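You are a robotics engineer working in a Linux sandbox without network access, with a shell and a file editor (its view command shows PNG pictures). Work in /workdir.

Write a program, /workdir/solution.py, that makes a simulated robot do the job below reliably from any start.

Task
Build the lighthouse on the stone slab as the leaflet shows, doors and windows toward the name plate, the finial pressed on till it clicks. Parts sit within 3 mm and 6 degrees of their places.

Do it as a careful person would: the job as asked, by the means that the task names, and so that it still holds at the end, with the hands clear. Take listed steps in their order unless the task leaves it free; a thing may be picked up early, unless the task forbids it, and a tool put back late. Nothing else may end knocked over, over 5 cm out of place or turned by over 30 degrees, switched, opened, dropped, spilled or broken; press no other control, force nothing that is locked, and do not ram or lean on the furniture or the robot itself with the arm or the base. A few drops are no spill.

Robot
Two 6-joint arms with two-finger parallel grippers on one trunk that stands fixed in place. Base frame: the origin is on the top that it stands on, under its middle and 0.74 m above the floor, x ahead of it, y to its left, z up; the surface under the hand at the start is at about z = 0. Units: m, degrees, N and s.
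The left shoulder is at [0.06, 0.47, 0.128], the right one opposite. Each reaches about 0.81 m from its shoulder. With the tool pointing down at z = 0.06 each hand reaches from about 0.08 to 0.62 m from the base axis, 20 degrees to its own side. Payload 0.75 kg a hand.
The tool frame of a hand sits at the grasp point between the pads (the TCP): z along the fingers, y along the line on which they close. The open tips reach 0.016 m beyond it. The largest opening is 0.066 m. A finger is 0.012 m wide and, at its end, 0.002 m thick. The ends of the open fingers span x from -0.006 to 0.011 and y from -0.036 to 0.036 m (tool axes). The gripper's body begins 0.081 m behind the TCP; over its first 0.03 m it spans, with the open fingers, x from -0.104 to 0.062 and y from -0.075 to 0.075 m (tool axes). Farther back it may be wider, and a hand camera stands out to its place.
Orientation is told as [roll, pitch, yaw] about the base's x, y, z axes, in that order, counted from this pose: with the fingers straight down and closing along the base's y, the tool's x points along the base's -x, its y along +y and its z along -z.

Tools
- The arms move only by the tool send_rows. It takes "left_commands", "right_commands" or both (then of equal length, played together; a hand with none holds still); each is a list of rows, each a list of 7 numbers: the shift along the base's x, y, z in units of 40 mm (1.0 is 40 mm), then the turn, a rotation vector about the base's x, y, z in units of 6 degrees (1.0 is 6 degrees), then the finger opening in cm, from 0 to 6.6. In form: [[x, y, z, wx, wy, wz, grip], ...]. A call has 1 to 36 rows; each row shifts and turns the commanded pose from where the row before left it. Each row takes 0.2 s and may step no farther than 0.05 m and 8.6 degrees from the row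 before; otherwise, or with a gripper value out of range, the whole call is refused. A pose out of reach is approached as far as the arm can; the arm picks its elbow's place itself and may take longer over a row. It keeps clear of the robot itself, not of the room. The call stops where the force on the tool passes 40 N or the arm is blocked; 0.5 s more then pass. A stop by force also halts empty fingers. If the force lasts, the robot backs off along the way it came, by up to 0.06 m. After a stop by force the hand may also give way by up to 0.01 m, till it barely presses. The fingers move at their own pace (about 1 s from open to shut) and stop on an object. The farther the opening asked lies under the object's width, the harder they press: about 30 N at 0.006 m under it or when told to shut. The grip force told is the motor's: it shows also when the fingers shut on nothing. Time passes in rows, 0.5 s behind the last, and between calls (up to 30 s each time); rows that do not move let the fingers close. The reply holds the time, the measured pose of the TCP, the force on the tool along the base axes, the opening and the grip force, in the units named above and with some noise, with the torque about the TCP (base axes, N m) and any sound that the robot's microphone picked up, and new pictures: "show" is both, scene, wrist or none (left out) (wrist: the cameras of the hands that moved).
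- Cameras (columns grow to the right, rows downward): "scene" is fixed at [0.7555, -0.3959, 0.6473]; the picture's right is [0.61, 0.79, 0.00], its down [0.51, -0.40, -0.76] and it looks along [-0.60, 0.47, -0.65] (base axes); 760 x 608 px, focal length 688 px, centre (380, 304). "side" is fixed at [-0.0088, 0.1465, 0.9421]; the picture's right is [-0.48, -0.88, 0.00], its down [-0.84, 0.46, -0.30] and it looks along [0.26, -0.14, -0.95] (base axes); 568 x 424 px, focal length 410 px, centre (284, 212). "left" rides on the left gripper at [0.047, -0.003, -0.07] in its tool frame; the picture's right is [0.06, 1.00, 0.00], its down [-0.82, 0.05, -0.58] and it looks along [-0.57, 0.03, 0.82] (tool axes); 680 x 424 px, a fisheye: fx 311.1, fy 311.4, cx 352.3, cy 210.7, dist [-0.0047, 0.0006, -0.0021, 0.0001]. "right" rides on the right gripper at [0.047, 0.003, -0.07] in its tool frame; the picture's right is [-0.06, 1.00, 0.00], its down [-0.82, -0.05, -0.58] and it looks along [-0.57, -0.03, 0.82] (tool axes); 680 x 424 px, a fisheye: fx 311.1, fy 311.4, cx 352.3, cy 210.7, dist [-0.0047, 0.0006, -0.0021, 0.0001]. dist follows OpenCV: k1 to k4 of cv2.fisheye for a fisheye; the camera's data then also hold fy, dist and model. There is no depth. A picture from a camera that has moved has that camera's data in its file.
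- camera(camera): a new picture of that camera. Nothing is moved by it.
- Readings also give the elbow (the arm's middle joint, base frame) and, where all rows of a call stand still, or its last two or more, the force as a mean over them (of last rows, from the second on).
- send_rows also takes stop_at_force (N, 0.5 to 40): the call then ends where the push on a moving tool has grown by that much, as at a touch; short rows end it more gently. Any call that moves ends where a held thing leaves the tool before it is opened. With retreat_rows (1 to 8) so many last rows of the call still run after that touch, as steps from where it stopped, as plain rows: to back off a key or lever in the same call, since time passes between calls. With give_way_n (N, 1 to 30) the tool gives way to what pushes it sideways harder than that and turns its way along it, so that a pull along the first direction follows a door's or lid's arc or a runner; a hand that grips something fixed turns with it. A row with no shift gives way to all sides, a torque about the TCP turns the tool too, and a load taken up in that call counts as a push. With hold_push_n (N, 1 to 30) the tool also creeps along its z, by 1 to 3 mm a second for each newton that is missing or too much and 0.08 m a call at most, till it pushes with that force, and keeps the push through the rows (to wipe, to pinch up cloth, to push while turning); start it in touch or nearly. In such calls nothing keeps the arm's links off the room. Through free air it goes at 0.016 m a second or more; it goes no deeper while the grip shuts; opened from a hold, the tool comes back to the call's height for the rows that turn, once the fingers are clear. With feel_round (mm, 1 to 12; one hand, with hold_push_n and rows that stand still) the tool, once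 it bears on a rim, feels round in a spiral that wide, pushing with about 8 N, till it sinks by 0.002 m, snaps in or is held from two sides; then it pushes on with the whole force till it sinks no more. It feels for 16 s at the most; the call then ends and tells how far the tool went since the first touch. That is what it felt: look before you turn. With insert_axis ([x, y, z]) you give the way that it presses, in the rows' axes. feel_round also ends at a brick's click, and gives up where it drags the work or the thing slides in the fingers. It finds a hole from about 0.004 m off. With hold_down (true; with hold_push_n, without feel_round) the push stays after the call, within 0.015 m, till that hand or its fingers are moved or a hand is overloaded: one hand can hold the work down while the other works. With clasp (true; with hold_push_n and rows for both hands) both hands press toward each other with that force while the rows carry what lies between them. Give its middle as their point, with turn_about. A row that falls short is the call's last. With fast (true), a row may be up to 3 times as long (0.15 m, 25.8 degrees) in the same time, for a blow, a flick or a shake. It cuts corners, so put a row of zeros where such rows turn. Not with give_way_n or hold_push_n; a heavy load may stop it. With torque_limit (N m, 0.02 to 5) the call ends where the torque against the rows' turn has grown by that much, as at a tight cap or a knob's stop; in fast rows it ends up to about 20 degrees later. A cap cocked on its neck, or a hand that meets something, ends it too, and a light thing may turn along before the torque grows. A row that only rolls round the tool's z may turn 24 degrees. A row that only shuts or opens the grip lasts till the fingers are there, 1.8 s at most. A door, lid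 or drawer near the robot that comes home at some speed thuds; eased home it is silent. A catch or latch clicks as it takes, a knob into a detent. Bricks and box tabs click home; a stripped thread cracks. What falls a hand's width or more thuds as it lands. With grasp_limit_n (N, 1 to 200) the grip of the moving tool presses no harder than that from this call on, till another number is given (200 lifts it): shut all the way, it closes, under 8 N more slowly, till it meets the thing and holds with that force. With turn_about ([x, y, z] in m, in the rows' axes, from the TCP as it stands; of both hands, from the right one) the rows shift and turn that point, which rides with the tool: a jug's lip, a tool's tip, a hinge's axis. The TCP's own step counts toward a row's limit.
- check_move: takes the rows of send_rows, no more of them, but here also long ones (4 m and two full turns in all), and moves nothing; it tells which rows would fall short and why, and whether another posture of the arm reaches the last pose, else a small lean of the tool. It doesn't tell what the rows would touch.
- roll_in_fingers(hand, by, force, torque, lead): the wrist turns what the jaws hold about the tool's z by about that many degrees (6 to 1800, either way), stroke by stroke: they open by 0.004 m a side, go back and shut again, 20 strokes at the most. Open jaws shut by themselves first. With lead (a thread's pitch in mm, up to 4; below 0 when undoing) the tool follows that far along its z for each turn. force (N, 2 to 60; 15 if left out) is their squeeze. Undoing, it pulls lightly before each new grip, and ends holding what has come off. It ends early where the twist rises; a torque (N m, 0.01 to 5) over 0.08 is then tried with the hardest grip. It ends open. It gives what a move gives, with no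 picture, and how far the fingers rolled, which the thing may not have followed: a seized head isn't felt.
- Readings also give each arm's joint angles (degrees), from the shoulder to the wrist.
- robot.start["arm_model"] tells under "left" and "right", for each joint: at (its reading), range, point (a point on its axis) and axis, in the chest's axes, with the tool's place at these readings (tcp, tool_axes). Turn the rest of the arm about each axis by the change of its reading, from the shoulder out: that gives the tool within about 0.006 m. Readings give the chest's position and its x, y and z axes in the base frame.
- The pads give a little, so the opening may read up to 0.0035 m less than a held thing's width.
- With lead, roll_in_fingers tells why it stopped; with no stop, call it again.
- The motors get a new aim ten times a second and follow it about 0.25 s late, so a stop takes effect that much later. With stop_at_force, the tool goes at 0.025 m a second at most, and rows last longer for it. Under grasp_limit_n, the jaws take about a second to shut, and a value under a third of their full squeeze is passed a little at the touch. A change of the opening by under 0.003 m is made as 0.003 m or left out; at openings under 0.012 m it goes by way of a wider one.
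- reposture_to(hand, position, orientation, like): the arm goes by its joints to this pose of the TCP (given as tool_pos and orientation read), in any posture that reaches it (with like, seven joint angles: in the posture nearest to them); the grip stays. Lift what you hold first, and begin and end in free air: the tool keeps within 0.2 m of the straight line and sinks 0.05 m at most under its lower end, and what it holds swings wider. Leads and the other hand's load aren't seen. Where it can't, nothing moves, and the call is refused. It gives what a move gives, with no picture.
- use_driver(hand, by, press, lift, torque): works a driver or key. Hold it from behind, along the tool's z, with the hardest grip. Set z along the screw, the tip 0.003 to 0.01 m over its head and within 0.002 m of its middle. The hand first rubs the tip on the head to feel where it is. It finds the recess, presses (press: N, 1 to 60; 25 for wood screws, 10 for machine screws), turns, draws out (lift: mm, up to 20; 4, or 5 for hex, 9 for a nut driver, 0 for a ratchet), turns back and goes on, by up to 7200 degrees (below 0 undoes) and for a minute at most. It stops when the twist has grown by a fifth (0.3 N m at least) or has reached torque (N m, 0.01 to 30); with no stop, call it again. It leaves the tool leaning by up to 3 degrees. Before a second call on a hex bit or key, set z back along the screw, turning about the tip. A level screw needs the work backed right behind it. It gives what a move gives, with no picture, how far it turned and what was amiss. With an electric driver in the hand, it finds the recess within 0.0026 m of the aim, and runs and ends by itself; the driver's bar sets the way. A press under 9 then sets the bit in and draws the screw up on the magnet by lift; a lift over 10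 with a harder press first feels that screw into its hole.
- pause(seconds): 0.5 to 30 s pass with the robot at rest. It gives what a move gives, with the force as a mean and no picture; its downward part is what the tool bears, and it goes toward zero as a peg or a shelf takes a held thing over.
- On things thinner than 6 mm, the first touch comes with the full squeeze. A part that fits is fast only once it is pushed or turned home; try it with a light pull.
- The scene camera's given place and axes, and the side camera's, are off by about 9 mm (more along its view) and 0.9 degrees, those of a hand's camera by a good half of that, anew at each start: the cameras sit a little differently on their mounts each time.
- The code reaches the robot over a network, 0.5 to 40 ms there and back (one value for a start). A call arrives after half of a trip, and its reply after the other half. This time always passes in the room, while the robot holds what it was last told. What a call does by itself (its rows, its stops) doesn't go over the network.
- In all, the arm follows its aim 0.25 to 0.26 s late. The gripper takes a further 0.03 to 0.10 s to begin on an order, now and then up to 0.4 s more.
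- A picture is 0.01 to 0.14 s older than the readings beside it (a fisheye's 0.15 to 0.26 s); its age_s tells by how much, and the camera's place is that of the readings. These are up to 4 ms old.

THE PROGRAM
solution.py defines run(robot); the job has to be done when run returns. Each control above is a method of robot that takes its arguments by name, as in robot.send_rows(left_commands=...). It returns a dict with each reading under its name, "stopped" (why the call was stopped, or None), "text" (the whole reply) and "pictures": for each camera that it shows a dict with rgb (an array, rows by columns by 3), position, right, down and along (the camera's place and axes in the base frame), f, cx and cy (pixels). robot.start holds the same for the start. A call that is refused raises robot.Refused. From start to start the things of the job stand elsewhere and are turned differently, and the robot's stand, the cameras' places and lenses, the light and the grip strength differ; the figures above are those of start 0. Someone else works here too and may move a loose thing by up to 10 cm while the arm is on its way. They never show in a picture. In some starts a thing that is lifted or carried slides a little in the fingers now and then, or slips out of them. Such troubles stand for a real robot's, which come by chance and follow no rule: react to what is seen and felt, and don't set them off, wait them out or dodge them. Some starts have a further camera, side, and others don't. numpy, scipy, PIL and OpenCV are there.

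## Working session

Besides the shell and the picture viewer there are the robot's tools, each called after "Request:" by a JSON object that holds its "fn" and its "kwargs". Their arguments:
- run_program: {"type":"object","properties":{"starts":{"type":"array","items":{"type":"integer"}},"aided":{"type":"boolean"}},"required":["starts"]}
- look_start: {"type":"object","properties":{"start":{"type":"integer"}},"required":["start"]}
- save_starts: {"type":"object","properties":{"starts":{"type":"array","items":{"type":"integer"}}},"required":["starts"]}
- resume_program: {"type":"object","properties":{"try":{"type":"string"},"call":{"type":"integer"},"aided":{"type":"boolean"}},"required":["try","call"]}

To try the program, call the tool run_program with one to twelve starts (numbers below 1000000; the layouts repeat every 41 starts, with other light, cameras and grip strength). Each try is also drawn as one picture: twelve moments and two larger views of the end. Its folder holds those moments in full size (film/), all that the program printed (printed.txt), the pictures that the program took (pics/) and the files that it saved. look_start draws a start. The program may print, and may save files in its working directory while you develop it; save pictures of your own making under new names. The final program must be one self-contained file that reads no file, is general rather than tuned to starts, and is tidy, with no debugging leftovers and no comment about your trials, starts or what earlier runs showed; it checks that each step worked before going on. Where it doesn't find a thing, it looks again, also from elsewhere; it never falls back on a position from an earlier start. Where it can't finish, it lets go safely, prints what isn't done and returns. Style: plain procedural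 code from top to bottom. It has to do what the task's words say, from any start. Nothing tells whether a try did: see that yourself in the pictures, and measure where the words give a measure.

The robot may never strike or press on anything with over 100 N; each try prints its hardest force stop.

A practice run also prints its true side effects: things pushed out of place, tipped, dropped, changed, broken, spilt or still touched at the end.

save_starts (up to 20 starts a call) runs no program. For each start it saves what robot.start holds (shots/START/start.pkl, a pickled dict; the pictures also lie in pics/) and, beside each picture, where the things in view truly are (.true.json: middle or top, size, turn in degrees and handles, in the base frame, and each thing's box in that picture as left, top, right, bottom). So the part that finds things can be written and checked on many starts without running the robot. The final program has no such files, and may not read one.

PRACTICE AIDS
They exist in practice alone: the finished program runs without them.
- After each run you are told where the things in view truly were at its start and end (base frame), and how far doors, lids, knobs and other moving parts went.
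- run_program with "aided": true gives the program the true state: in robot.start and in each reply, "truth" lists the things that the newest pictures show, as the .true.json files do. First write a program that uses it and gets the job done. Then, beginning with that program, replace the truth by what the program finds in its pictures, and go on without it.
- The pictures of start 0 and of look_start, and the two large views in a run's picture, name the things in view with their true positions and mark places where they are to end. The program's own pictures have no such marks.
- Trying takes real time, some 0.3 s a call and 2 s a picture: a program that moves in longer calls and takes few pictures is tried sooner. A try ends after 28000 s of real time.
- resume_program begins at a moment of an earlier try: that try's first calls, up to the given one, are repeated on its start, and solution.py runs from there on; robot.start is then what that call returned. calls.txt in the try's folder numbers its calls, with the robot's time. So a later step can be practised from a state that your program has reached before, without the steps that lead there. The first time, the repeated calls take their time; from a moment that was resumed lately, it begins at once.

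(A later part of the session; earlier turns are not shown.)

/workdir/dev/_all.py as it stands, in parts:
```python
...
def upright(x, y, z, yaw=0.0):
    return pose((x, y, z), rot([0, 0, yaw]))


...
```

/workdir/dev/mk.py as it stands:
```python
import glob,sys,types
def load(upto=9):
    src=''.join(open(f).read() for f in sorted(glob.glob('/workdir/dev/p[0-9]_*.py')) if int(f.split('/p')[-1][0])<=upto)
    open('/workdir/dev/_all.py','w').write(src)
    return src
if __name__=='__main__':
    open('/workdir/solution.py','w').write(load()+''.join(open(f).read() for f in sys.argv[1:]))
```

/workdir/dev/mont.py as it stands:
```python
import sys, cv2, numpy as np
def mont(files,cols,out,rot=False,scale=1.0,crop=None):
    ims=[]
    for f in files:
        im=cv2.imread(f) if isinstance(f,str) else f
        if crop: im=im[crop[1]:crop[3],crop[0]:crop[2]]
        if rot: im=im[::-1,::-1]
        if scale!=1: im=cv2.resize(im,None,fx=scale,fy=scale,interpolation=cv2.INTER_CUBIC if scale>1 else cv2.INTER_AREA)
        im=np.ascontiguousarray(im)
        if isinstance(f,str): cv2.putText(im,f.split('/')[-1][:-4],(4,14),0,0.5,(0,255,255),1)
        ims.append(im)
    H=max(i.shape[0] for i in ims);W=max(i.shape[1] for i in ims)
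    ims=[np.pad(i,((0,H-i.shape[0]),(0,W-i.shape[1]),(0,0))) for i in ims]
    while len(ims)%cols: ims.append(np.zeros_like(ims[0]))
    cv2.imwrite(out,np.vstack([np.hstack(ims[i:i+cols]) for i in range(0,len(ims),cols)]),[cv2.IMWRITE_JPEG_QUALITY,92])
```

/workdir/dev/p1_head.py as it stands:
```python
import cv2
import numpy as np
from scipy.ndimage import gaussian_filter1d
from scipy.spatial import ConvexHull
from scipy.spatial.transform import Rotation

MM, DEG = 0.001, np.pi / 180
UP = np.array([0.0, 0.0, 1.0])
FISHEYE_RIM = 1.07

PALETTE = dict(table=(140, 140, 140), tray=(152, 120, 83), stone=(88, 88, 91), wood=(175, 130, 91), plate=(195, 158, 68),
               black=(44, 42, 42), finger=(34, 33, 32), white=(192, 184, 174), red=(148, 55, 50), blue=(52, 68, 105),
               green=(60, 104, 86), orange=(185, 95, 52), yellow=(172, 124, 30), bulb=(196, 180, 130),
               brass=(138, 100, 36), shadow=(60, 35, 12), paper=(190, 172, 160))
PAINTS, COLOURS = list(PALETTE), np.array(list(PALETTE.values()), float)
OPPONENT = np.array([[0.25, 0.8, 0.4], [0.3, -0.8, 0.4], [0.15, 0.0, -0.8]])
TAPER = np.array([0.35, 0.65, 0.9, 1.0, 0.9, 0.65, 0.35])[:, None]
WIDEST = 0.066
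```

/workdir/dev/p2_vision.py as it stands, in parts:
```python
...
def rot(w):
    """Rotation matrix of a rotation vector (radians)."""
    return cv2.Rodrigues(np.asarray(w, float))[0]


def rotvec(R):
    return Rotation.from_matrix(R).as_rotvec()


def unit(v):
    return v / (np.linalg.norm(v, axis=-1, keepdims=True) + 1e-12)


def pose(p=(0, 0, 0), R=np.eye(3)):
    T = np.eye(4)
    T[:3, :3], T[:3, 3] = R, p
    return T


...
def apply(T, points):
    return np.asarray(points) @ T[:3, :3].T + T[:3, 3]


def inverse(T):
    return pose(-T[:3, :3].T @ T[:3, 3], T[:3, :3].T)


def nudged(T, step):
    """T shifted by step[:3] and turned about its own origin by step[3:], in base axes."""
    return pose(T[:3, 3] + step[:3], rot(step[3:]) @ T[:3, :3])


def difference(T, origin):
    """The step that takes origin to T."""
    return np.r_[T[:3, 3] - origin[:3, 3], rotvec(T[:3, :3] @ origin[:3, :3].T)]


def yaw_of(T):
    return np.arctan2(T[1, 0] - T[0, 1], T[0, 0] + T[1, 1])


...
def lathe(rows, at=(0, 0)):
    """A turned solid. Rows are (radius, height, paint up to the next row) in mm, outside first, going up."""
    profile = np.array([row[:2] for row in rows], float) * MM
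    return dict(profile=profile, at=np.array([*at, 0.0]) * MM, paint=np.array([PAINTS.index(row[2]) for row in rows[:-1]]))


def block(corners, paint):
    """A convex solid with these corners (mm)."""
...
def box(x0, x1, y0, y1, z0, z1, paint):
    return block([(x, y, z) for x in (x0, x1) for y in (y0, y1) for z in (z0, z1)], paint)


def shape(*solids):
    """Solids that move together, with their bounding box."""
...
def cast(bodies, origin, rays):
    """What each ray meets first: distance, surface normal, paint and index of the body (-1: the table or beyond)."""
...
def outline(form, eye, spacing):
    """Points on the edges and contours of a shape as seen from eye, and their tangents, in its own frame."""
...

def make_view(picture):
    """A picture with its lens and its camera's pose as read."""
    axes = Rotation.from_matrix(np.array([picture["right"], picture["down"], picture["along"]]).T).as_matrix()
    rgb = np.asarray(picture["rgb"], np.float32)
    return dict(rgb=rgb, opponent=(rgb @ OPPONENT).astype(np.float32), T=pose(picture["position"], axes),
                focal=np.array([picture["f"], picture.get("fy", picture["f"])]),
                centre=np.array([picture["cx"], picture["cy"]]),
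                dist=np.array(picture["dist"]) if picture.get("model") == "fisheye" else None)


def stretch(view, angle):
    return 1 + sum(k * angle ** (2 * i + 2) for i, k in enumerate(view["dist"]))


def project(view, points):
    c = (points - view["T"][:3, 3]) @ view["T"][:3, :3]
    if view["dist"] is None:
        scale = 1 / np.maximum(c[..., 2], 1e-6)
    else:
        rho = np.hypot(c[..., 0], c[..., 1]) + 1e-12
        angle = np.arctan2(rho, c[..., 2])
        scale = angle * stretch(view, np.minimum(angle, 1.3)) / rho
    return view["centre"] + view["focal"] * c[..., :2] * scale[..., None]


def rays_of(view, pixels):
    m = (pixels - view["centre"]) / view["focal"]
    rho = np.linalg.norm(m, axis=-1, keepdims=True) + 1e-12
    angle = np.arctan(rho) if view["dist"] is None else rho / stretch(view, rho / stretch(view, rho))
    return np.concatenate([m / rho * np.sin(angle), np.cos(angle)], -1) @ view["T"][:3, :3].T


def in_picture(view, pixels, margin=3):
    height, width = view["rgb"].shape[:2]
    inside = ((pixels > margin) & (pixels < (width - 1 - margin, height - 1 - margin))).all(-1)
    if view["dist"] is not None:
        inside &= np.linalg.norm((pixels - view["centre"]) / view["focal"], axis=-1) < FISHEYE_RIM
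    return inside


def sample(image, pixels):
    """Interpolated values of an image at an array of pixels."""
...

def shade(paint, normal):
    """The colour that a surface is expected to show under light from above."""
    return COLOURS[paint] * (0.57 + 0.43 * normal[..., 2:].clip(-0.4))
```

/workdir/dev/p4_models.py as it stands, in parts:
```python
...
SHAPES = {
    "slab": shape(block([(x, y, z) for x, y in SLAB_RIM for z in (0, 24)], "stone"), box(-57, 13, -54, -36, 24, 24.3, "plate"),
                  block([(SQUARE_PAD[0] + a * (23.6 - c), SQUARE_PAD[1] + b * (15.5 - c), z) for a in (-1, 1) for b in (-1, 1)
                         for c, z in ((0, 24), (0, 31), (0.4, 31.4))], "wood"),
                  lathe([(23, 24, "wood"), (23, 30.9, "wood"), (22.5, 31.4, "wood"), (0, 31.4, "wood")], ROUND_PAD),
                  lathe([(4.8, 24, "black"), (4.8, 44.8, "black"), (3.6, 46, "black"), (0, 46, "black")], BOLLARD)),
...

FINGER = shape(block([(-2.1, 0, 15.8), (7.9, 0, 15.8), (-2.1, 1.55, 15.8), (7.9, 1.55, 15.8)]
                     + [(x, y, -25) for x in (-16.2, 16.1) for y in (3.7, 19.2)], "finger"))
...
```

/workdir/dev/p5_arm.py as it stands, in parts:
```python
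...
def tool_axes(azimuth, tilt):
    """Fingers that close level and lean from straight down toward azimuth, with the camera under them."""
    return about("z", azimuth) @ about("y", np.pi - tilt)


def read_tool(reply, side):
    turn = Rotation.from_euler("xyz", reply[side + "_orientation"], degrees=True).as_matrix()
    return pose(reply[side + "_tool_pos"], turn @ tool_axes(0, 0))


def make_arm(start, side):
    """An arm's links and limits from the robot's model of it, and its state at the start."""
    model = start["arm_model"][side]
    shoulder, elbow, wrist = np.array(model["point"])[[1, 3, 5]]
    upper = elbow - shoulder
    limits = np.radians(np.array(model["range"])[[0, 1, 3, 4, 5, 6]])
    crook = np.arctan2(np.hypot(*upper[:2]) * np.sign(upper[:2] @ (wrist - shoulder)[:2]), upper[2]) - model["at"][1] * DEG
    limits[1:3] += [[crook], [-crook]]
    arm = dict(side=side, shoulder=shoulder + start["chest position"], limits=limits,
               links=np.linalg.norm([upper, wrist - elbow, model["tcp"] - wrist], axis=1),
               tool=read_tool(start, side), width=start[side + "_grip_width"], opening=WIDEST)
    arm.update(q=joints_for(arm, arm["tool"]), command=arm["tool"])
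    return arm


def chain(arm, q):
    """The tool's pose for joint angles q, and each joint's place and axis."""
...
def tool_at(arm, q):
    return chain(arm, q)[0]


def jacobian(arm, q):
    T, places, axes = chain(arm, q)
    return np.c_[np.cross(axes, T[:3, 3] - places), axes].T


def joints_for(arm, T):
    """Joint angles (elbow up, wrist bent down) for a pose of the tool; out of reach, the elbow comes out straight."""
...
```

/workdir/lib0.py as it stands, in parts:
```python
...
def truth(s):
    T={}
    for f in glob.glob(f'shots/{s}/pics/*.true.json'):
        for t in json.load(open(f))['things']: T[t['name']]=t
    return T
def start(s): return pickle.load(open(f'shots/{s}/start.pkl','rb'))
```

View /workdir/v/a.jpg

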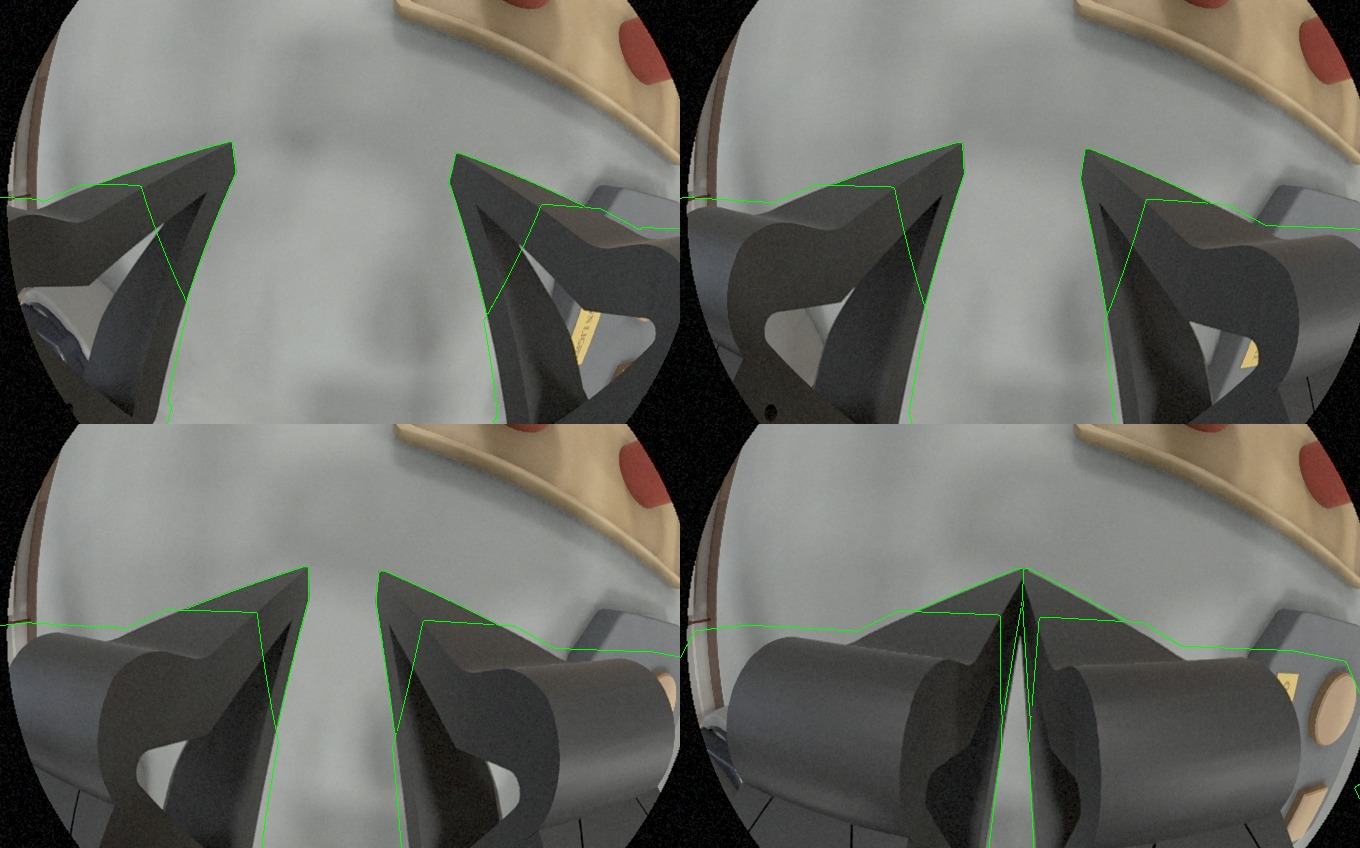

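```bash
cd /workdir; export OMP_NUM_THREADS=1; mkdir -p dev/old; cp dev/p[0-9]_*.py dev/old/; python3 - <<'E'
import re
s=open('dev/p2_vision.py').read()
s=s.replace('''def yaw_of(T):''','''def adjoint(T):
    """How a small step of a frame, in its own axes, shows in a frame that rides on it at T."""
    back = T[:3, :3].T
    return np.block([[back, back @ np.cross(np.eye(3), T[:3, 3]).T], [np.zeros((3, 3)), back]])


def raised(T, height):
    return pose(height * UP) @ T


def yaw_of(T):''')
s=s.replace('''    return dict(profile=profile, at=np.array([*at, 0.0]) * MM, paint=np.array([PAINTS.index(row[2]) for row in rows[:-1]]))''',
'''    return dict(profile=profile, at=np.array([*at, 0.0]) * MM, hull=ConvexHull(profile).equations,
                paint=np.array([PAINTS.index(row[2]) for row in rows[:-1]]))''')
a=s.index('def make_view'); b=s.index('def stretch')
s=s[:a]+'''def make_view(picture, gain=1.0):
    """A hand camera's picture with its lens, its pose as read and the pixels that show the room."""
    axes = Rotation.from_matrix(np.array([picture["right"], picture["down"], picture["along"]]).T).as_matrix()
    rgb = (picture["rgb"] * gain).astype(np.float32)
    view = dict(rgb=rgb, opponent=(rgb @ OPPONENT).astype(np.float32), T=pose(picture["position"], axes), dist=picture["dist"],
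                focal=np.array([picture["f"], picture["fy"]]), centre=np.array([picture["cx"], picture["cy"]]))
    view["free"] = np.float32(np.linalg.norm((pixel_grid(view) - view["centre"]) / view["focal"], axis=-1) < FISHEYE_RIM)
    return view


def pixel_grid(view, step=1):
    height, width = view["rgb"].shape[:2]
    return np.stack(np.meshgrid(np.arange(0, width, step), np.arange(0, height, step)), -1) + (step - 1) / 2


def mask_out(view, form, T):
    """Leave the pixels that this shape covers out of account."""
    grid = pixel_grid(view, 4)
    index = cast([dict(shape=form, T=T)], view["T"][:3, 3], rays_of(view, grid.reshape(-1, 2)))[3]
    covered = cv2.resize(np.float32(index.reshape(grid.shape[:2]) == 0), view["free"].shape[::-1])
    view["free"] = view["free"] * (cv2.dilate(covered, np.ones((3, 3))) < 0.3)


'''+s[b:]
a=s.index('def project'); b=s.index('def shade')
s=s[:a]+'''def project(view, points):
    c = (points - view["T"][:3, 3]) @ view["T"][:3, :3]
    rho = np.hypot(c[..., 0], c[..., 1]) + 1e-12
    angle = np.arctan2(rho, c[..., 2])
    return view["centre"] + view["focal"] * c[..., :2] * (angle * stretch(view, np.minimum(angle, 1.3)) / rho)[..., None]


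def rays_of(view, pixels):
    m = (pixels - view["centre"]) / view["focal"]
    rho = np.linalg.norm(m, axis=-1, keepdims=True) + 1e-12
    angle = rho / stretch(view, rho / stretch(view, rho))
    return np.concatenate([m / rho * np.sin(angle), np.cos(angle)], -1) @ view["T"][:3, :3].T


def sample(image, pixels, border=cv2.BORDER_REPLICATE):
    """Interpolated values of an image at an array of pixels."""
    flat = pixels.reshape(-1, 2).astype(np.float32)
    grid = np.resize(flat, (len(flat) // 1024 + 1, 1024, 2)) if len(flat) else np.zeros((1, 1, 2), np.float32)
    values = cv2.remap(image, grid, None, cv2.INTER_LINEAR, borderMode=border)
    return values.reshape(-1, *image.shape[2:])[:len(flat)].reshape(*pixels.shape[:-1], *image.shape[2:])


def in_sight(view, pixels):
    return sample(view["free"], pixels, cv2.BORDER_CONSTANT) > 0.99


'''+s[b:]
open('dev/p2_vision.py','w').write(s)
s=open('dev/p4_models.py').read()
s=s[:s.index('FINGER = shape')]+'''

def jaws(width, whole=False):
    """The finger blades at this opening, in the tool's frame; whole adds the fingers' thick ends."""
    pieces = [[(x, y, 15.8) for x in (-2.1, 7.9) for y in (0, 1.55)] + [(x, y, -25) for x in (-16.2, 16.1) for y in (3.7, 19.2)]]
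    if whole:
        pieces += [[(x, y, -25) for x in (-17, 17) for y in (3.7, 20)] + [(x, y, -50) for x in (-27, 22) for y in (5.5, 29)],
                   [(x, y, z) for x, z in ((19, -42), (26, -45), (29, -52), (24, -80), (-24, -80), (-28, -48)) for y in (4.5, 31)]]
    return shape(*[block([(x, s * (y + width / 2 / MM), z) for x, y, z in piece], "finger") for piece in pieces for s in (-1, 1)])
'''
open('dev/p4_models.py','w').write(s)
E
cat > dev/p3_fit.py <<'E'


# ---------------------------------------------------------------- fitting shapes to pictures

def middle(body):
    return apply(body["T"], (body["shape"]["low"] + body["shape"]["high"]) / 2)


def size_of(body):
    return np.linalg.norm(body["shape"]["high"] - body["shape"]["low"])


def expected_edges(view, chosen, others, spacing=4.0):
    """Visible edge points of the chosen bodies, each with the colour steps expected across it."""
    eye, focal = view["T"][:3, 3], view["focal"][0]
    owner, local, points, tangents = [], [], [], []
    for i, body in enumerate(chosen):
        gap = np.clip(spacing * np.linalg.norm(middle(body) - eye) / focal, size_of(body) / 60, size_of(body) / 18)
        p, t = outline(body["shape"], apply(inverse(body["T"]), eye), gap)
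        owner.append(np.full(len(p), i)), local.append(p)
        points.append(apply(body["T"], p)), tangents.append(t @ body["T"][:3, :3].T)
    owner, local, points, tangents = map(np.concatenate, (owner, local, points, tangents))
    pixel = project(view, points)
    along = project(view, points + 1e-4 * tangents) - pixel
    distance = np.linalg.norm(points - eye, axis=1)
    normal = unit(along[:, ::-1] * [1, -1])
    keep = np.nonzero(in_sight(view, pixel + 3 * normal) & in_sight(view, pixel - 3 * normal)
                      & (np.linalg.norm(along, axis=1) * distance / focal > 0.25e-4))[0]

    def across(offsets):
        rays = rays_of(view, pixel[keep, None] + offsets[:, None] * normal[keep, None]).reshape(-1, 3)
        depth, facing, paint, index = cast(chosen + others, eye, rays)
        shaped = (len(keep), len(offsets))
        return depth.reshape(shaped), shade(paint, facing).reshape(*shaped, 3) @ OPPONENT, index.reshape(shaped)

    depth, colour, index = across(np.array([-0.4, 0.4]))
    keep = keep[(depth.max(1) > distance[keep] * (1 - 1.5 / focal)) & (index == owner[keep, None]).any(1)
                & (np.linalg.norm(colour[:, 1] - colour[:, 0], axis=1) > 7)]
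    steps = np.diff(across(np.arange(-3.5, 4))[1], axis=1) * TAPER
    return dict(owner=owner[keep], local=local[keep], pixel=pixel[keep], normal=normal[keep],
                steps=gaussian_filter1d(steps, 0.9, axis=1, mode="constant"))


def edge_merit(view, edges, pixel, reach):
    """How well the picture shows each expected edge, for shifts of up to reach pixels across it."""
    offsets = np.arange(-reach - 3.5, reach + 4)
    grid = pixel[..., None, :] + offsets[:, None] * edges["normal"][:, None]
    tangent = edges["normal"][:, None, ::-1] * [1, -1]
    colour = (sample(view["opponent"], grid + 0.8 * tangent) + sample(view["opponent"], grid - 0.8 * tangent)) / 2
    seen = np.lib.stride_tricks.sliding_window_view(np.diff(colour, axis=-2), 7, axis=-2)
    size = np.linalg.norm(edges["steps"], axis=(1, 2))[:, None] + 1e-6
    strength = np.einsum("...ndck,nkc->...nd", seen, edges["steps"]) / size
    likeness = strength / (np.sqrt(np.einsum("...ck,...ck,k->...", seen, seen, TAPER[:, 0])) + 1e-6)
    merit = likeness.clip(0, 1) ** 2 * strength.clip(0) / (np.abs(strength) + 2 + 0.15 * size)
    return strength, merit * in_sight(view, grid[..., 3:-4, :])


def matched_edges(view, chosen, others, reach):
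    """The expected edges with the place where each is found in the picture and how convincingly."""
    edges = expected_edges(view, chosen, others, 4.0 if reach < 5 else 7.0)
    strength, merit = edge_merit(view, edges, edges["pixel"], reach + 1)
    before, here, after = strength[:, :-2], strength[:, 1:-1], strength[:, 2:]
    shifts = np.arange(-reach, reach + 1)
    merit = merit[:, 1:-1] * ((here >= before) & (here > after))
    at = np.arange(len(merit)), (merit * np.exp(-0.7 * (shifts / reach) ** 2)).argmax(1)
    shift = shifts[at[1]] + (0.5 * (after - before)[at] / ((2 * here - before - after)[at].clip(1e-6))).clip(-0.5, 0.5)
    return dict(edges, found=edges["pixel"] + shift[:, None] * edges["normal"], merit=merit[at])


def edge_errors(view, body, edges, mine):
    """Distances (pixels) of a body's edges from the found ones, and their slopes by a step in the body's own axes."""
    points = apply(body["T"], edges["local"][mine])
    pixels = project(view, points + 1e-5 * np.vstack([np.zeros(3), body["T"][:3, :3].T])[:, None])
    errors = ((pixels - edges["found"][mine]) * edges["normal"][mine]).sum(-1)
    slope = (errors[1:] - errors[0]).T / 1e-5
    return errors[0], np.c_[slope, np.cross(edges["local"][mine], slope)]


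def model_error(view, body):
    """Covariance of the error with which one picture shows a body's pose, however many edges it has."""
    ray = (middle(body) - view["T"][:3, 3]) @ body["T"][:3, :3]
    pixel = np.linalg.norm(ray) / view["focal"][0]
    cov = np.diag(np.repeat([0.1 * MM + 0.15 * pixel, (0.2 * MM + 0.4 * pixel) / size_of(body)], 3) ** 2)
    cov[:3, :3] += np.outer(ray, ray) * ((0.1 * MM + 0.4 * pixel) / size_of(body)) ** 2
    return cov


def fit(view, chosen, others, movers, cov, reaches, hand=None):
    """Shift the movers (whose poses have the covariance cov, in their own axes) till the chosen bodies' edges lie on those
    in the picture; the camera rides on hand. Notes in each chosen body how many of its edges were in sight and what share
    of them was found. Returns the step taken and the covariance after it."""
    origins, step = [mover["T"] for mover in movers], np.zeros(len(cov))
    rows = {id(mover): slice(6 * k, 6 * k + 6) for k, mover in enumerate(movers)}
    for reach in reaches:
        edges = matched_edges(view, chosen, others, reach)
        for tolerance in np.maximum(reach * np.array([1.0, 0.6, 0.35, 0.25]), 0.6):
            H, g = np.zeros_like(cov), np.zeros(len(cov))
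            for i, body in enumerate(chosen):
                mine = edges["owner"] == i
                error, J = edge_errors(view, body, edges, mine)
                weight = 4 * edges["merit"][mine] ** 2 / (1 + (error / tolerance) ** 2) ** 2 / max(1, reach / 3) ** 2
                h = J.T @ (J * weight[:, None])
                soften = np.linalg.inv(np.eye(6) + h @ model_error(view, body))
                link = np.zeros((6, len(cov)))
                link[:, rows[id(body)]] = np.eye(6)
                if hand is not None:
                    link[:, rows[id(hand)]] = -adjoint(inverse(hand["T"]) @ body["T"])
                H, g = H + link.T @ soften @ h @ link, g + link.T @ soften @ J.T @ (weight * error)
            after = np.linalg.solve(np.eye(len(cov)) + cov @ H, cov)
            step = after @ (H @ step - g)
            for mover, origin in zip(movers, origins):
                mover["T"] = origin @ nudged(np.eye(4), step[rows[id(mover)]])
            if hand is not None:
                view["T"] = hand["T"] @ hand["mount"]
    for i, body in enumerate(chosen):
        mine = edges["owner"] == i
        support = edges["merit"][mine] * np.exp(-0.5 * edge_errors(view, body, edges, mine)[0] ** 2)
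        body.update(edges=len(support), support=support.sum() / max(1, len(support)))
    return step, (after + after.T) / 2


def spread(T, sigma):
    """Covariance, in the own axes of T, of errors with these sizes along and about the base's axes."""
    turn = np.kron(np.eye(2), T[:3, :3].T)
    return turn @ np.diag(np.square(sigma)) @ turn.T
E
cat >> dev/p5_arm.py <<'E'


def true_joints(arm, T):
    """The motors' angles that put the hand truly at T, by what the pictures have shown of the arm's errors."""
    return joints_for(arm, T @ inverse(arm["T"]) @ tool_at(arm, arm["q"] + arm["offsets"])) - arm["offsets"]


def true_tool(arm, q):
    return tool_at(arm, q + arm["offsets"]) @ inverse(tool_at(arm, arm["q"] + arm["offsets"])) @ arm["T"]


def joint_room(arm, q):
    """How far the joints are from their ends, from a straight elbow and from a straight wrist."""
    return min((q - arm["limits"][:, 0]).min(), (arm["limits"][:, 1] - q).min(), q[2] - 14 * DEG, q[4] - 12 * DEG)
E
python3 - <<'E'
s=open('/workdir/dev/p5_arm.py').read()
s=s.replace('''arm.update(q=joints_for(arm, arm["tool"]), command=arm["tool"])''','''arm.update(q=joints_for(arm, arm["tool"]), command=arm["tool"], T=arm["tool"], offsets=np.zeros(6), lead=np.zeros(6), holds=None)''')
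open('/workdir/dev/p5_arm.py','w').write(s)
E
cat > dev/p6_world.py <<'E'


# ---------------------------------------------------------------- what is believed about the arms and the things

def make_world(robot):
    """One joint estimate holds both hands' true poses, the things' poses and the errors of the joints' readings."""
    arms = {side: make_arm(robot.start, side) for side in ("left", "right")}
    things = {name: dict(name=name, shape=form, T=np.eye(4), known=False) for name, form in SHAPES.items()}
    movers = [*arms.values(), *things.values()]
    cov = np.eye(6 * (len(movers) + 2)) * MM ** 2
    for k, mover in enumerate(movers):
        mover["rows"] = slice(6 * k, 6 * k + 6)
    world = dict(robot=robot, arms=arms, things=things, movers=movers, cov=cov)
    for k, arm in enumerate(arms.values(), len(movers)):
        arm["joint_rows"] = slice(6 * k, 6 * k + 6)
        spreads = np.vstack([own_jacobian(arm, arm["q"]), np.eye(6)]) * JOINT_ERROR
        both = np.r_[arm["rows"], arm["joint_rows"]]
        cov[np.ix_(both, both)] = spreads @ spreads.T + np.diag([2 * MM] * 3 + [DEG] * 3 + [0] * 6) ** 2
    return world


def own_jacobian(arm, q):
    return np.kron(np.eye(2), tool_at(arm, q + arm["offsets"])[:3, :3].T) @ jacobian(arm, q + arm["offsets"])


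def believe(world, thing, T, sigma):
    """Take a thing to be at T, give or take sigma, whatever was believed before."""
    rows = thing["rows"]
    world["cov"][rows, :] = world["cov"][:, rows] = 0
    world["cov"][rows, rows] = spread(T, sigma)
    thing.update(T=T, known=True)


def doubt(world, thing, sigma):
    world["cov"][thing["rows"], thing["rows"]] += spread(thing["T"], sigma)


def known_things(world, but=()):
    return [thing for thing in world["things"].values() if thing["known"] and not any(thing is other for other in but)]


def take_readings(world, reply):
    """Carry the hands' poses, and what they hold, along with the motors' readings."""
    for side, arm in world["arms"].items():
        tool = read_tool(reply, side)
        q = joints_for(arm, tool)
        T, cov = true_tool(arm, q), world["cov"]
        riders = np.zeros((len(cov), 6))
        riders[arm["rows"]] = np.eye(6)
        if arm["holds"] is not None:
            grip = inverse(arm["T"]) @ arm["holds"]["T"]
            riders[arm["holds"]["rows"]], arm["holds"]["T"] = adjoint(grip), T @ grip
        carry = np.eye(len(cov))
        carry[:, arm["joint_rows"]] += riders @ (own_jacobian(arm, q) - own_jacobian(arm, arm["q"]))
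        way = np.linalg.norm(q - arm["q"])
        world["cov"] = carry @ cov @ carry.T + riders @ np.diag(np.repeat(DRIFT, 3) ** 2 * way) @ riders.T
        arm.update(T=T, q=q, tool=tool, width=reply[side + "_grip_width"], force=np.array(reply[side + "_contact_force"]))


def calibrate_camera(world, arm):
    """Find how the hand's camera sits on its mount from the open fingers in its first picture."""
    view = make_view(world["robot"].start["pictures"][arm["side"]])
    blades = dict(shape=jaws(arm["width"]), T=arm["tool"])
    mask_out(view, shape(*jaws(arm["width"] - 4 * MM, True)["solids"][2:]), arm["tool"])
    lever = adjoint(inverse(view["T"]) @ arm["tool"])
    fit(view, [blades], [], [blades], lever @ np.diag([5 * MM] * 3 + [0.4 * DEG] * 3) ** 2 @ lever.T, (30, 20, 10, 5, 3, 2))
    arm.update(mount=inverse(blades["T"]) @ view["T"], gain=1.0)
    return blades["support"]


def take_view(world, arm):
    """A new picture of a hand's camera, at the pose that it is believed to have."""
    view = make_view(world["robot"].camera(camera=arm["side"])["pictures"][arm["side"]], arm["gain"])
    view["T"] = arm["T"] @ arm["mount"]
    mask_out(view, jaws(arm["width"], True), arm["T"])
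    return view


def update(world, arm, view, chosen, reaches):
    """Bring all beliefs in line with the chosen things' edges in a picture."""
    step, world["cov"] = fit(view, chosen, known_things(world, chosen), world["movers"], world["cov"], reaches, arm)
    for each in world["arms"].values():
        each["offsets"] = each["offsets"] + step[each["joint_rows"]]
E
cat >> dev/p1_head.py <<'E'
JOINT_ERROR = np.array([1.5, 1.5, 1.5, 3.0, 2.0, 3.0]) * DEG
DRIFT = (1.0 * MM, 0.25 * DEG)
E
cat > dev/p7_motion.py <<'E'


# ---------------------------------------------------------------- keeping clear of things

def surface_points(form, spacing):
    """Points along a shape's edges."""
    return np.vstack([outline(form, eye, spacing)[0] for eye in ([9.0, 0, 0], [0, 9.0, 0])[:1 + ("profile" in form["solids"][0])]])


def hand_points(width):
    """Points that stand for the gripper, in the tool's frame, and the room that each needs."""
    body = shape(box(-35, 35, -75, 75, -108, -81, "finger"), box(-12, 12, -75, 75, -108, -81, "finger"),
                 box(20, 63, -13, 13, -92, -68, "finger"), box(-104, -25, -32, 32, -140, -93, "finger"),
                 box(-28, 28, -30, 30, -230, -108, "finger"))
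    points = np.vstack([surface_points(jaws(width), 4 * MM), surface_points(jaws(width, True), 12 * MM), surface_points(body, 14 * MM)])
    return points, np.clip(1 * MM + 0.07 * (16 * MM - points[:, 2]), 0, 15 * MM)


def clearance(points, room, obstacles):
    """The least distance of the points from the table and the obstacles, beyond the room that they need."""
    least = (points[:, 2] - room).min()
    for body in obstacles:
        local = apply(inverse(body["T"]), points)
        near = np.maximum(body["shape"]["low"] - local, local - body["shape"]["high"]).max(1) - room < min(least, 0.04)
        for solid in body["shape"]["solids"] if near.any() else ():
            p, planes = local[near], solid.get("planes", solid.get("hull"))
            if "profile" in solid:
                p = np.c_[np.hypot(*(p - solid["at"])[:, :2].T), p[:, 2]]
            least = min(least, ((p @ planes[:, :-1].T + planes[:, -1]).max(1) - room[near]).min())
    return min(least, 0.04)


def arm_clearance(arm, q, hand, obstacles):
    """The clearance of the hand's points and the forearm with the joints at q."""
    elbow, wrist = chain(arm, q + arm["offsets"])[1][[2, 4]]
    points = np.vstack([apply(true_tool(arm, q), hand[0]), np.linspace(elbow, wrist, 10)])
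    return clearance(points, np.r_[hand[1], [0.045] * 10], obstacles + [TRUNK])


# ---------------------------------------------------------------- moving

def send(world, arm, commands, **options):
    """Lead the hand through these commanded poses, in rows of a size that the robot takes."""
    rows = []
    for T in commands:
        step = difference(T, arm["command"]) / np.repeat([0.04, 6 * DEG], 3)
        count = int(max(np.linalg.norm(step[:3]) / 1.2, np.linalg.norm(step[3:]) / 1.4)) + 1
        rows += [[*(step / count).tolist(), arm["opening"] * 100]] * count
        arm["command"] = T
    for first in range(0, len(rows), 36):
        reply = world["robot"].send_rows(**{arm["side"] + "_commands": rows[first:first + 36]}, show="none", **options)
        take_readings(world, reply)
        if reply["stopped"] or "fell short" in reply["text"]:
            arm["command"] = arm["tool"]
            reply["stopped"] = reply["stopped"] or "out of reach"
            break
    return reply


def led(arm, q):
    """The command that brings the motors to q, allowing for how they trailed it when they last came to rest."""
    return pose(arm["lead"][:3]) @ tool_at(arm, q) @ pose(R=rot(arm["lead"][3:]))


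def lifted_joints(arm, T, level):
    """Joints for the hand lifted from T to this level, drawn in toward the shoulder as far as that needs."""
    inward = unit((arm["shoulder"] - T[:3, 3]) * [1, 1, 0])
    for pull in np.arange(0, 0.2, 0.02):
        q = true_joints(arm, pose(pull * inward + max(0, level - T[2, 3]) * UP) @ T)
        if joint_room(arm, q) > 0:
            return q
    return true_joints(arm, T)


def joint_path(arm, stations):
    path = []
    for a, b in zip(stations, stations[1:]):
        count = int(np.abs(b - a) @ [0.6, 0.6, 0.45, 0.2, 0.3, 0.25] / 0.04) + 1
        path += list(a + np.outer(np.arange(1, count + 1) / count, b - a))
    return path


def travel(world, arm, goal):
    """Move the hand to a pose in free air, by the lowest way that keeps it and its load clear of everything."""
    hand, held = hand_points(arm["width"]), arm["holds"]
    if held is not None:
        load = apply(inverse(arm["T"]) @ held["T"], surface_points(held["shape"], 10 * MM))
        hand = np.vstack([hand[0], load]), np.r_[hand[1], [3 * MM] * len(load)]
    obstacles, end = known_things(world, [held]), true_joints(arm, goal)
    wanted = min(22 * MM, *[arm_clearance(arm, q, hand, obstacles) - 3 * MM for q in (arm["q"], end)])
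    best = None
    for level in np.arange(min(arm["T"][2, 3], goal[2, 3]), 0.42, 0.03):
        rise, fall = lifted_joints(arm, arm["T"], level), lifted_joints(arm, goal, level)
        path = joint_path(arm, [arm["q"], rise, rise, fall, fall, end])
        room = min(arm_clearance(arm, q, hand, obstacles) for q in path)
        if best is None or room > best[0] + MM:
            best = room, path
        if room >= wanted:
            break
    return not send(world, arm, [led(arm, q) for q in best[1]])["stopped"]


def steer(world, arm, error):
    """Shift the command by what the hand is off; turns too small for the motors to follow are left out."""
    turn = error[3:] * (np.linalg.norm(error[3:]) > 0.5 * DEG)
    return send(world, arm, [nudged(arm["command"], np.r_[error[:3], turn] * share) for share in
                             np.linspace(0, 1, int(np.linalg.norm(error[:3]) / (12 * MM)) + 2)[1:]])


def settle(world, arm, goal, sideways=0.6 * MM, height=1.5 * MM, tries=10):
    """Bring the hand to a pose close by, correcting the command by the readings."""
    for _ in range(tries):
        error = difference(goal, arm["T"])
        if np.hypot(*error[:2]) < sideways and abs(error[2]) < height and np.linalg.norm(error[3:]) < DEG:
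            arm["lead"] = np.r_[(arm["command"] - arm["tool"])[:3, 3], rotvec(arm["tool"][:3, :3].T @ arm["command"][:3, :3])]
            return True
        if steer(world, arm, error)["stopped"]:
            break
    return False


def set_fingers(world, arm, opening, **options):
    arm["opening"] = float(np.clip(opening, 0, WIDEST))
    return send(world, arm, [arm["command"]] * 2, **options)


def camera_pose(arm, point, distance, azimuth, slant):
    """The hand's pose from which its camera sees a point, slant degrees off the plumb line."""
    R = tool_axes(azimuth, slant - 35 * DEG)
    return pose(point - R @ (arm["mount"][:3, 3] + distance * arm["mount"][:3, 2]), R)
E
python3 - <<'E'
s=open('/workdir/dev/p4_models.py').read()
s=s.replace('''

def jaws(''','''TRUNK = dict(shape=shape(lathe([(0, 0, "black"), (55, 0, "black"), (55, 900, "black"), (0, 900, "black")])), T=np.eye(4))


def jaws(''',1)
open('/workdir/dev/p4_models.py','w').write(s)
E
grep -h -o '"text": "[^"]*' -r runs/*/calls.txt | head -2; python3 - <<'E'
import pickle
for f in('005_start1','006_start22','007_start7'):
    for e in pickle.load(open(f'/workdir/runs/{f}/log.pkl','rb')):
        t=e.get('r',{}).get('text','')
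        if 'short' in t or 'reach' in t: print(f,t[:400].replace('\n',' | '));break
print(e['r']['text'][:300])
E
```

```text
t: 47.1
left_tool_pos: [0.2485, 0.1214, 0.2001]
left_orientation: [-0.5, -1.3, 89.8]
left_contact_force: [-1.3, 3.1, -1.5]
left_mean force: [-1.54, 4.03, -1.57]
left_wrist_torque: [-0.04, 0.0, -0.01]
left_grip_width: 0.0394
left_grasp_force: 0.1
left_joint angles: [62.1, 7.8, 0.0, 85.5, -1.0, 87.6, 
```

```bash
cd /workdir; export OMP_NUM_THREADS=1; cat > dev/x_rec.py <<'E'


import pickle, time, traceback
class Recorder:
    def __init__(s,robot): s.r=robot; s.start=robot.start; s.Refused=robot.Refused; s.f=open('events.pkl','wb'); pickle.dump(('start',{},robot.start),s.f); s.n=0; s.pics=0
    def __getattr__(s,k):
        def call(**kw):
            r=getattr(s.r,k)(**kw); s.n+=1; s.pics+=len(r.get('pictures') or ()); s.last=r; pickle.dump((k,kw,r),s.f); s.f.flush(); return r
        return call
np.set_printoptions(precision=1,suppress=True,linewidth=200)
SC=np.array([1e3]*3+[1/DEG]*3)
E
cat > dev/x_survey.py <<'E'
def run(robot):
    robot=Recorder(robot); world=make_world(robot); arms=world['arms']; truth={}
    for s,a in arms.items():
        calibrate_camera(world,a); k=1 if s=='left' else -1
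        send(world,a,[raised(a['command'],.31-a['T'][2,3])])
    for s,a in arms.items():
        k=1 if s=='left' else -1
        travel(world,a,camera_pose(a,np.array([.34,.17*k,0]),.4,k*90*DEG,0))
    for s,a in arms.items():
        take_view(world,a); truth.update({t['name']:t for t in robot.last['truth']})
    truth.update({t['name']:t for t in robot.start['truth']})
    t=truth['lighthouse leaflet']; believe(world,world['things']['leaflet'],upright(*t['centre'][:2],0,t['yaw']*DEG),[.01]*6)
    def park(a):
        k=np.sign(a['shoulder'][1]); travel(world,a,pose((.34,.42*k,.32),tool_axes(0,0)))
    park(arms['right'])
    for s,a in arms.items():
        k=1 if s=='left' else -1
        c=np.array([t['centre'] for n,t in truth.items() if 'tray' in n and t['centre'][1]*k>0][0]); az=np.arctan2(*(c-a['shoulder'])[1::-1])
        for d,sl,D in((0,30,.26),(k*120,25,.26),(-k*110,25,.26)):
            travel(world,a,camera_pose(a,c,D,az+d*DEG,sl*DEG)); take_view(world,a)
        c=np.array(truth['stone slab']['centre']); az=np.arctan2(*(c-a['shoulder'])[1::-1])
        travel(world,a,camera_pose(a,c,.24,az,45*DEG)); take_view(world,a)
        park(a)
    r=send(world,a,[pose((.0,0,.7))@a['command']])
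    print({k:v for k,v in r.items() if k in('stopped',)},[l for l in r['text'].split('\n') if not l.startswith(('left_','right_','chest'))])
E
python3 dev/mk.py dev/x_rec.py dev/x_survey.py
```

```text
(no output)
```

Request:
{"fn": "run_program", "kwargs": {"starts": [12], "aided": true}}

```text
start 12: the program ran to its end; ended at 95 s after 28 calls; force stops 0; side effects: none; picture: runs/011_start12/film.png
truly, at the start (base frame, m): stone slab middle [0.446, -0.016, 0.023], turned 11.0 degrees; door drum middle [0.387, -0.281, 0.027], turned 87.0 degrees; wide red drum middle [0.497, -0.192, 0.027], turned 87.0 degrees; window drum middle [0.492, -0.287, 0.027], turned 87.0 degrees; narrow red drum middle [0.392, -0.187, 0.027], turned 87.0 degrees; black gallery middle [0.371, 0.15, 0.017], turned 94.0 degrees; yellow lamp middle [0.359, 0.212, 0.019], turned 94.0 degrees; clear lantern middle [0.36, 0.267, 0.023], turned 94.0 degrees; green dome middle [0.438, 0.153, 0.022], turned 94.0 degrees; white cottage middle [0.5, 0.167, 0.021], turned 94.0 degrees; red roof middle [0.493, 0.262, 0.021], turned 94.0 degrees; orange life ring middle [0.425, 0.272, 0.01], turned 94.0 degrees; brass finial middle [0.4, 0.212, 0.012], turned 14.0 degrees; lantern tray middle [0.429, 0.212, 0.008], turned 94.0 degrees; lighthouse leaflet middle [0.178, 0.021, 0.133], turned 91.0 degrees; tower tray middle [0.44, -0.234, 0.008], turned 87.0 degrees
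truly, at the end (base frame, m): stone slab middle [0.446, -0.016, 0.023], turned 11.0 degrees; door drum middle [0.387, -0.281, 0.027], turned 87.0 degrees; wide red drum middle [0.497, -0.192, 0.027], turned 87.0 degrees; window drum middle [0.492, -0.287, 0.027], turned 87.0 degrees; narrow red drum middle [0.392, -0.187, 0.027], turned 87.0 degrees; black gallery middle [0.371, 0.15, 0.017], turned 94.0 degrees; yellow lamp middle [0.359, 0.212, 0.019], turned 94.0 degrees; clear lantern middle [0.36, 0.267, 0.023], turned 94.0 degrees; green dome middle [0.438, 0.153, 0.022], turned 94.0 degrees; white cottage middle [0.5, 0.167, 0.021], turned 94.0 degrees; red roof middle [0.493, 0.262, 0.021], turned 94.0 degrees; orange life ring middle [0.425, 0.272, 0.01], turned 94.0 degrees; brass finial middle [0.4, 0.212, 0.012], turned 14.0 degrees; lantern tray middle [0.429, 0.212, 0.008], turned 94.0 degrees; toy boat middle [0.5, -0.55, 0.018], turned 160.0 degrees
{'stopped': None} ['t: 94.7', 'right hand out of reach, approached as far as the arm can: row 3 (row 3: joint 5 at its end (1 is at the shoulder); short by 0.035 m and 0.0 degrees)', "right joints allow a turn about the tool's z of: [160.0, -180.0]"]
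```

```bash
cd /workdir; export OMP_NUM_THREADS=1; sed -i 's/"fell short" in reply/"as far as the arm can" in reply/' dev/p7_motion.py; python3 - <<'E'
import sys,glob; sys.path.insert(0,'dev')
from mont import mont
mont([f for f in sorted(glob.glob('runs/011_start12/pics/*.png')) if '000' not in f][:10],3,'v/a.jpg',scale=.75)
E
cat runs/011_start12/calls.txt | tr '\n' ';'
```

```text
1 1.1 s send_rows;2 2.2 s send_rows;3 8.8 s send_rows;4 16.7 s send_rows;5 20.0 s send_rows;6 20.0 s camera;7 20.1 s camera;8 27.1 s send_rows;9 32.9 s send_rows;10 32.9 s camera;11 39.5 s send_rows;12 39.6 s camera;13 47.4 s send_rows;14 48.1 s send_rows;15 48.1 s camera;16 54.0 s send_rows;17 54.0 s camera;18 61.2 s send_rows;19 65.8 s send_rows;20 65.8 s camera;21 72.8 s send_rows;22 72.8 s camera;23 80.6 s send_rows;24 80.7 s camera;25 86.9 s send_rows;26 86.9 s camera;27 93.5 s send_rows;28 94.7 s send_rows;
```

View /workdir/v/a.jpg

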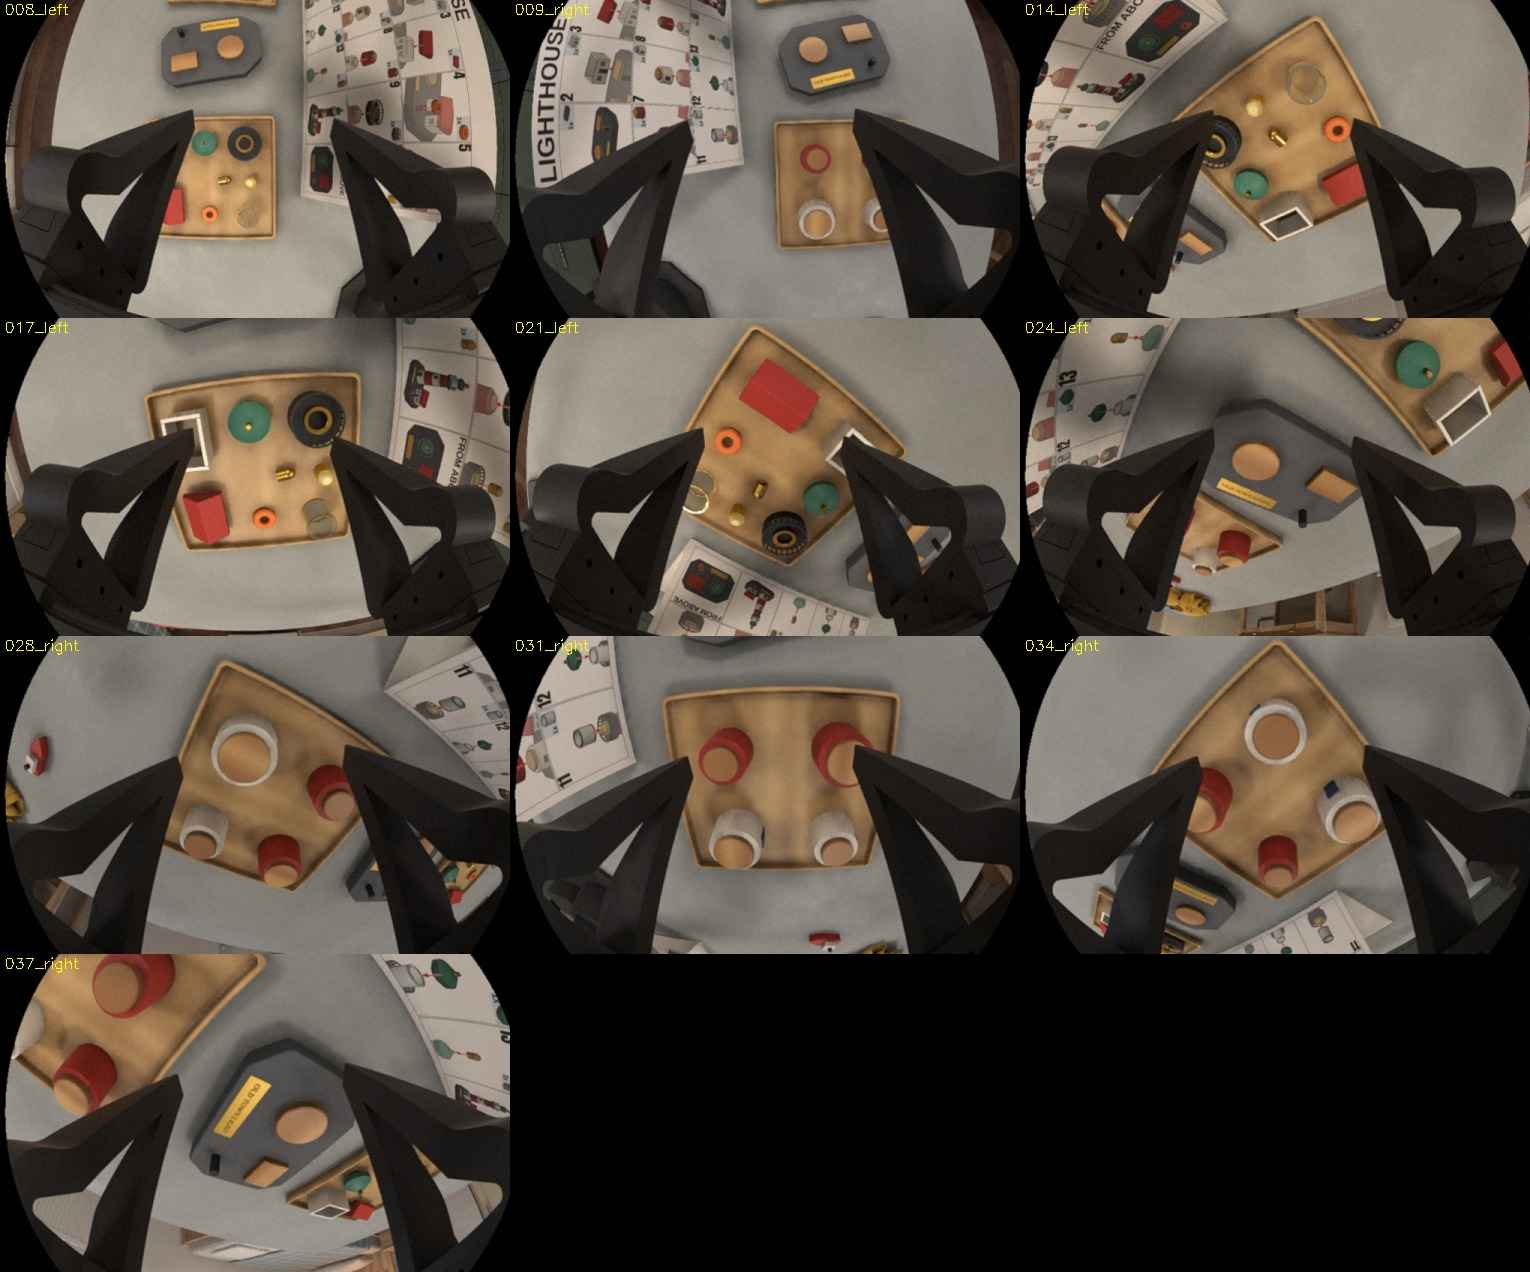

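```bash
cd /workdir; export OMP_NUM_THREADS=1; python3 - <<'E'
s=open('dev/p6_world.py').read()
s=s.replace('''    view = make_view(world["robot"].camera(camera=arm["side"])["pictures"][arm["side"]], arm["gain"])
''','''    send(world, arm, [arm["command"]])
    view = make_view(world["robot"].camera(camera=arm["side"])["pictures"][arm["side"]], arm["gain"])
''')
open('dev/p6_world.py','w').write(s)
s=open('dev/x_survey.py').read()
s=s[:s.index('    r=send(world,a,[pose((.0')].replace("        park(a)\n","        if s=='left': park(a)\n")
open('dev/x_survey.py','w').write(s)
E
python3 dev/mk.py dev/x_rec.py dev/x_survey.py
```

```text
(no output)
```

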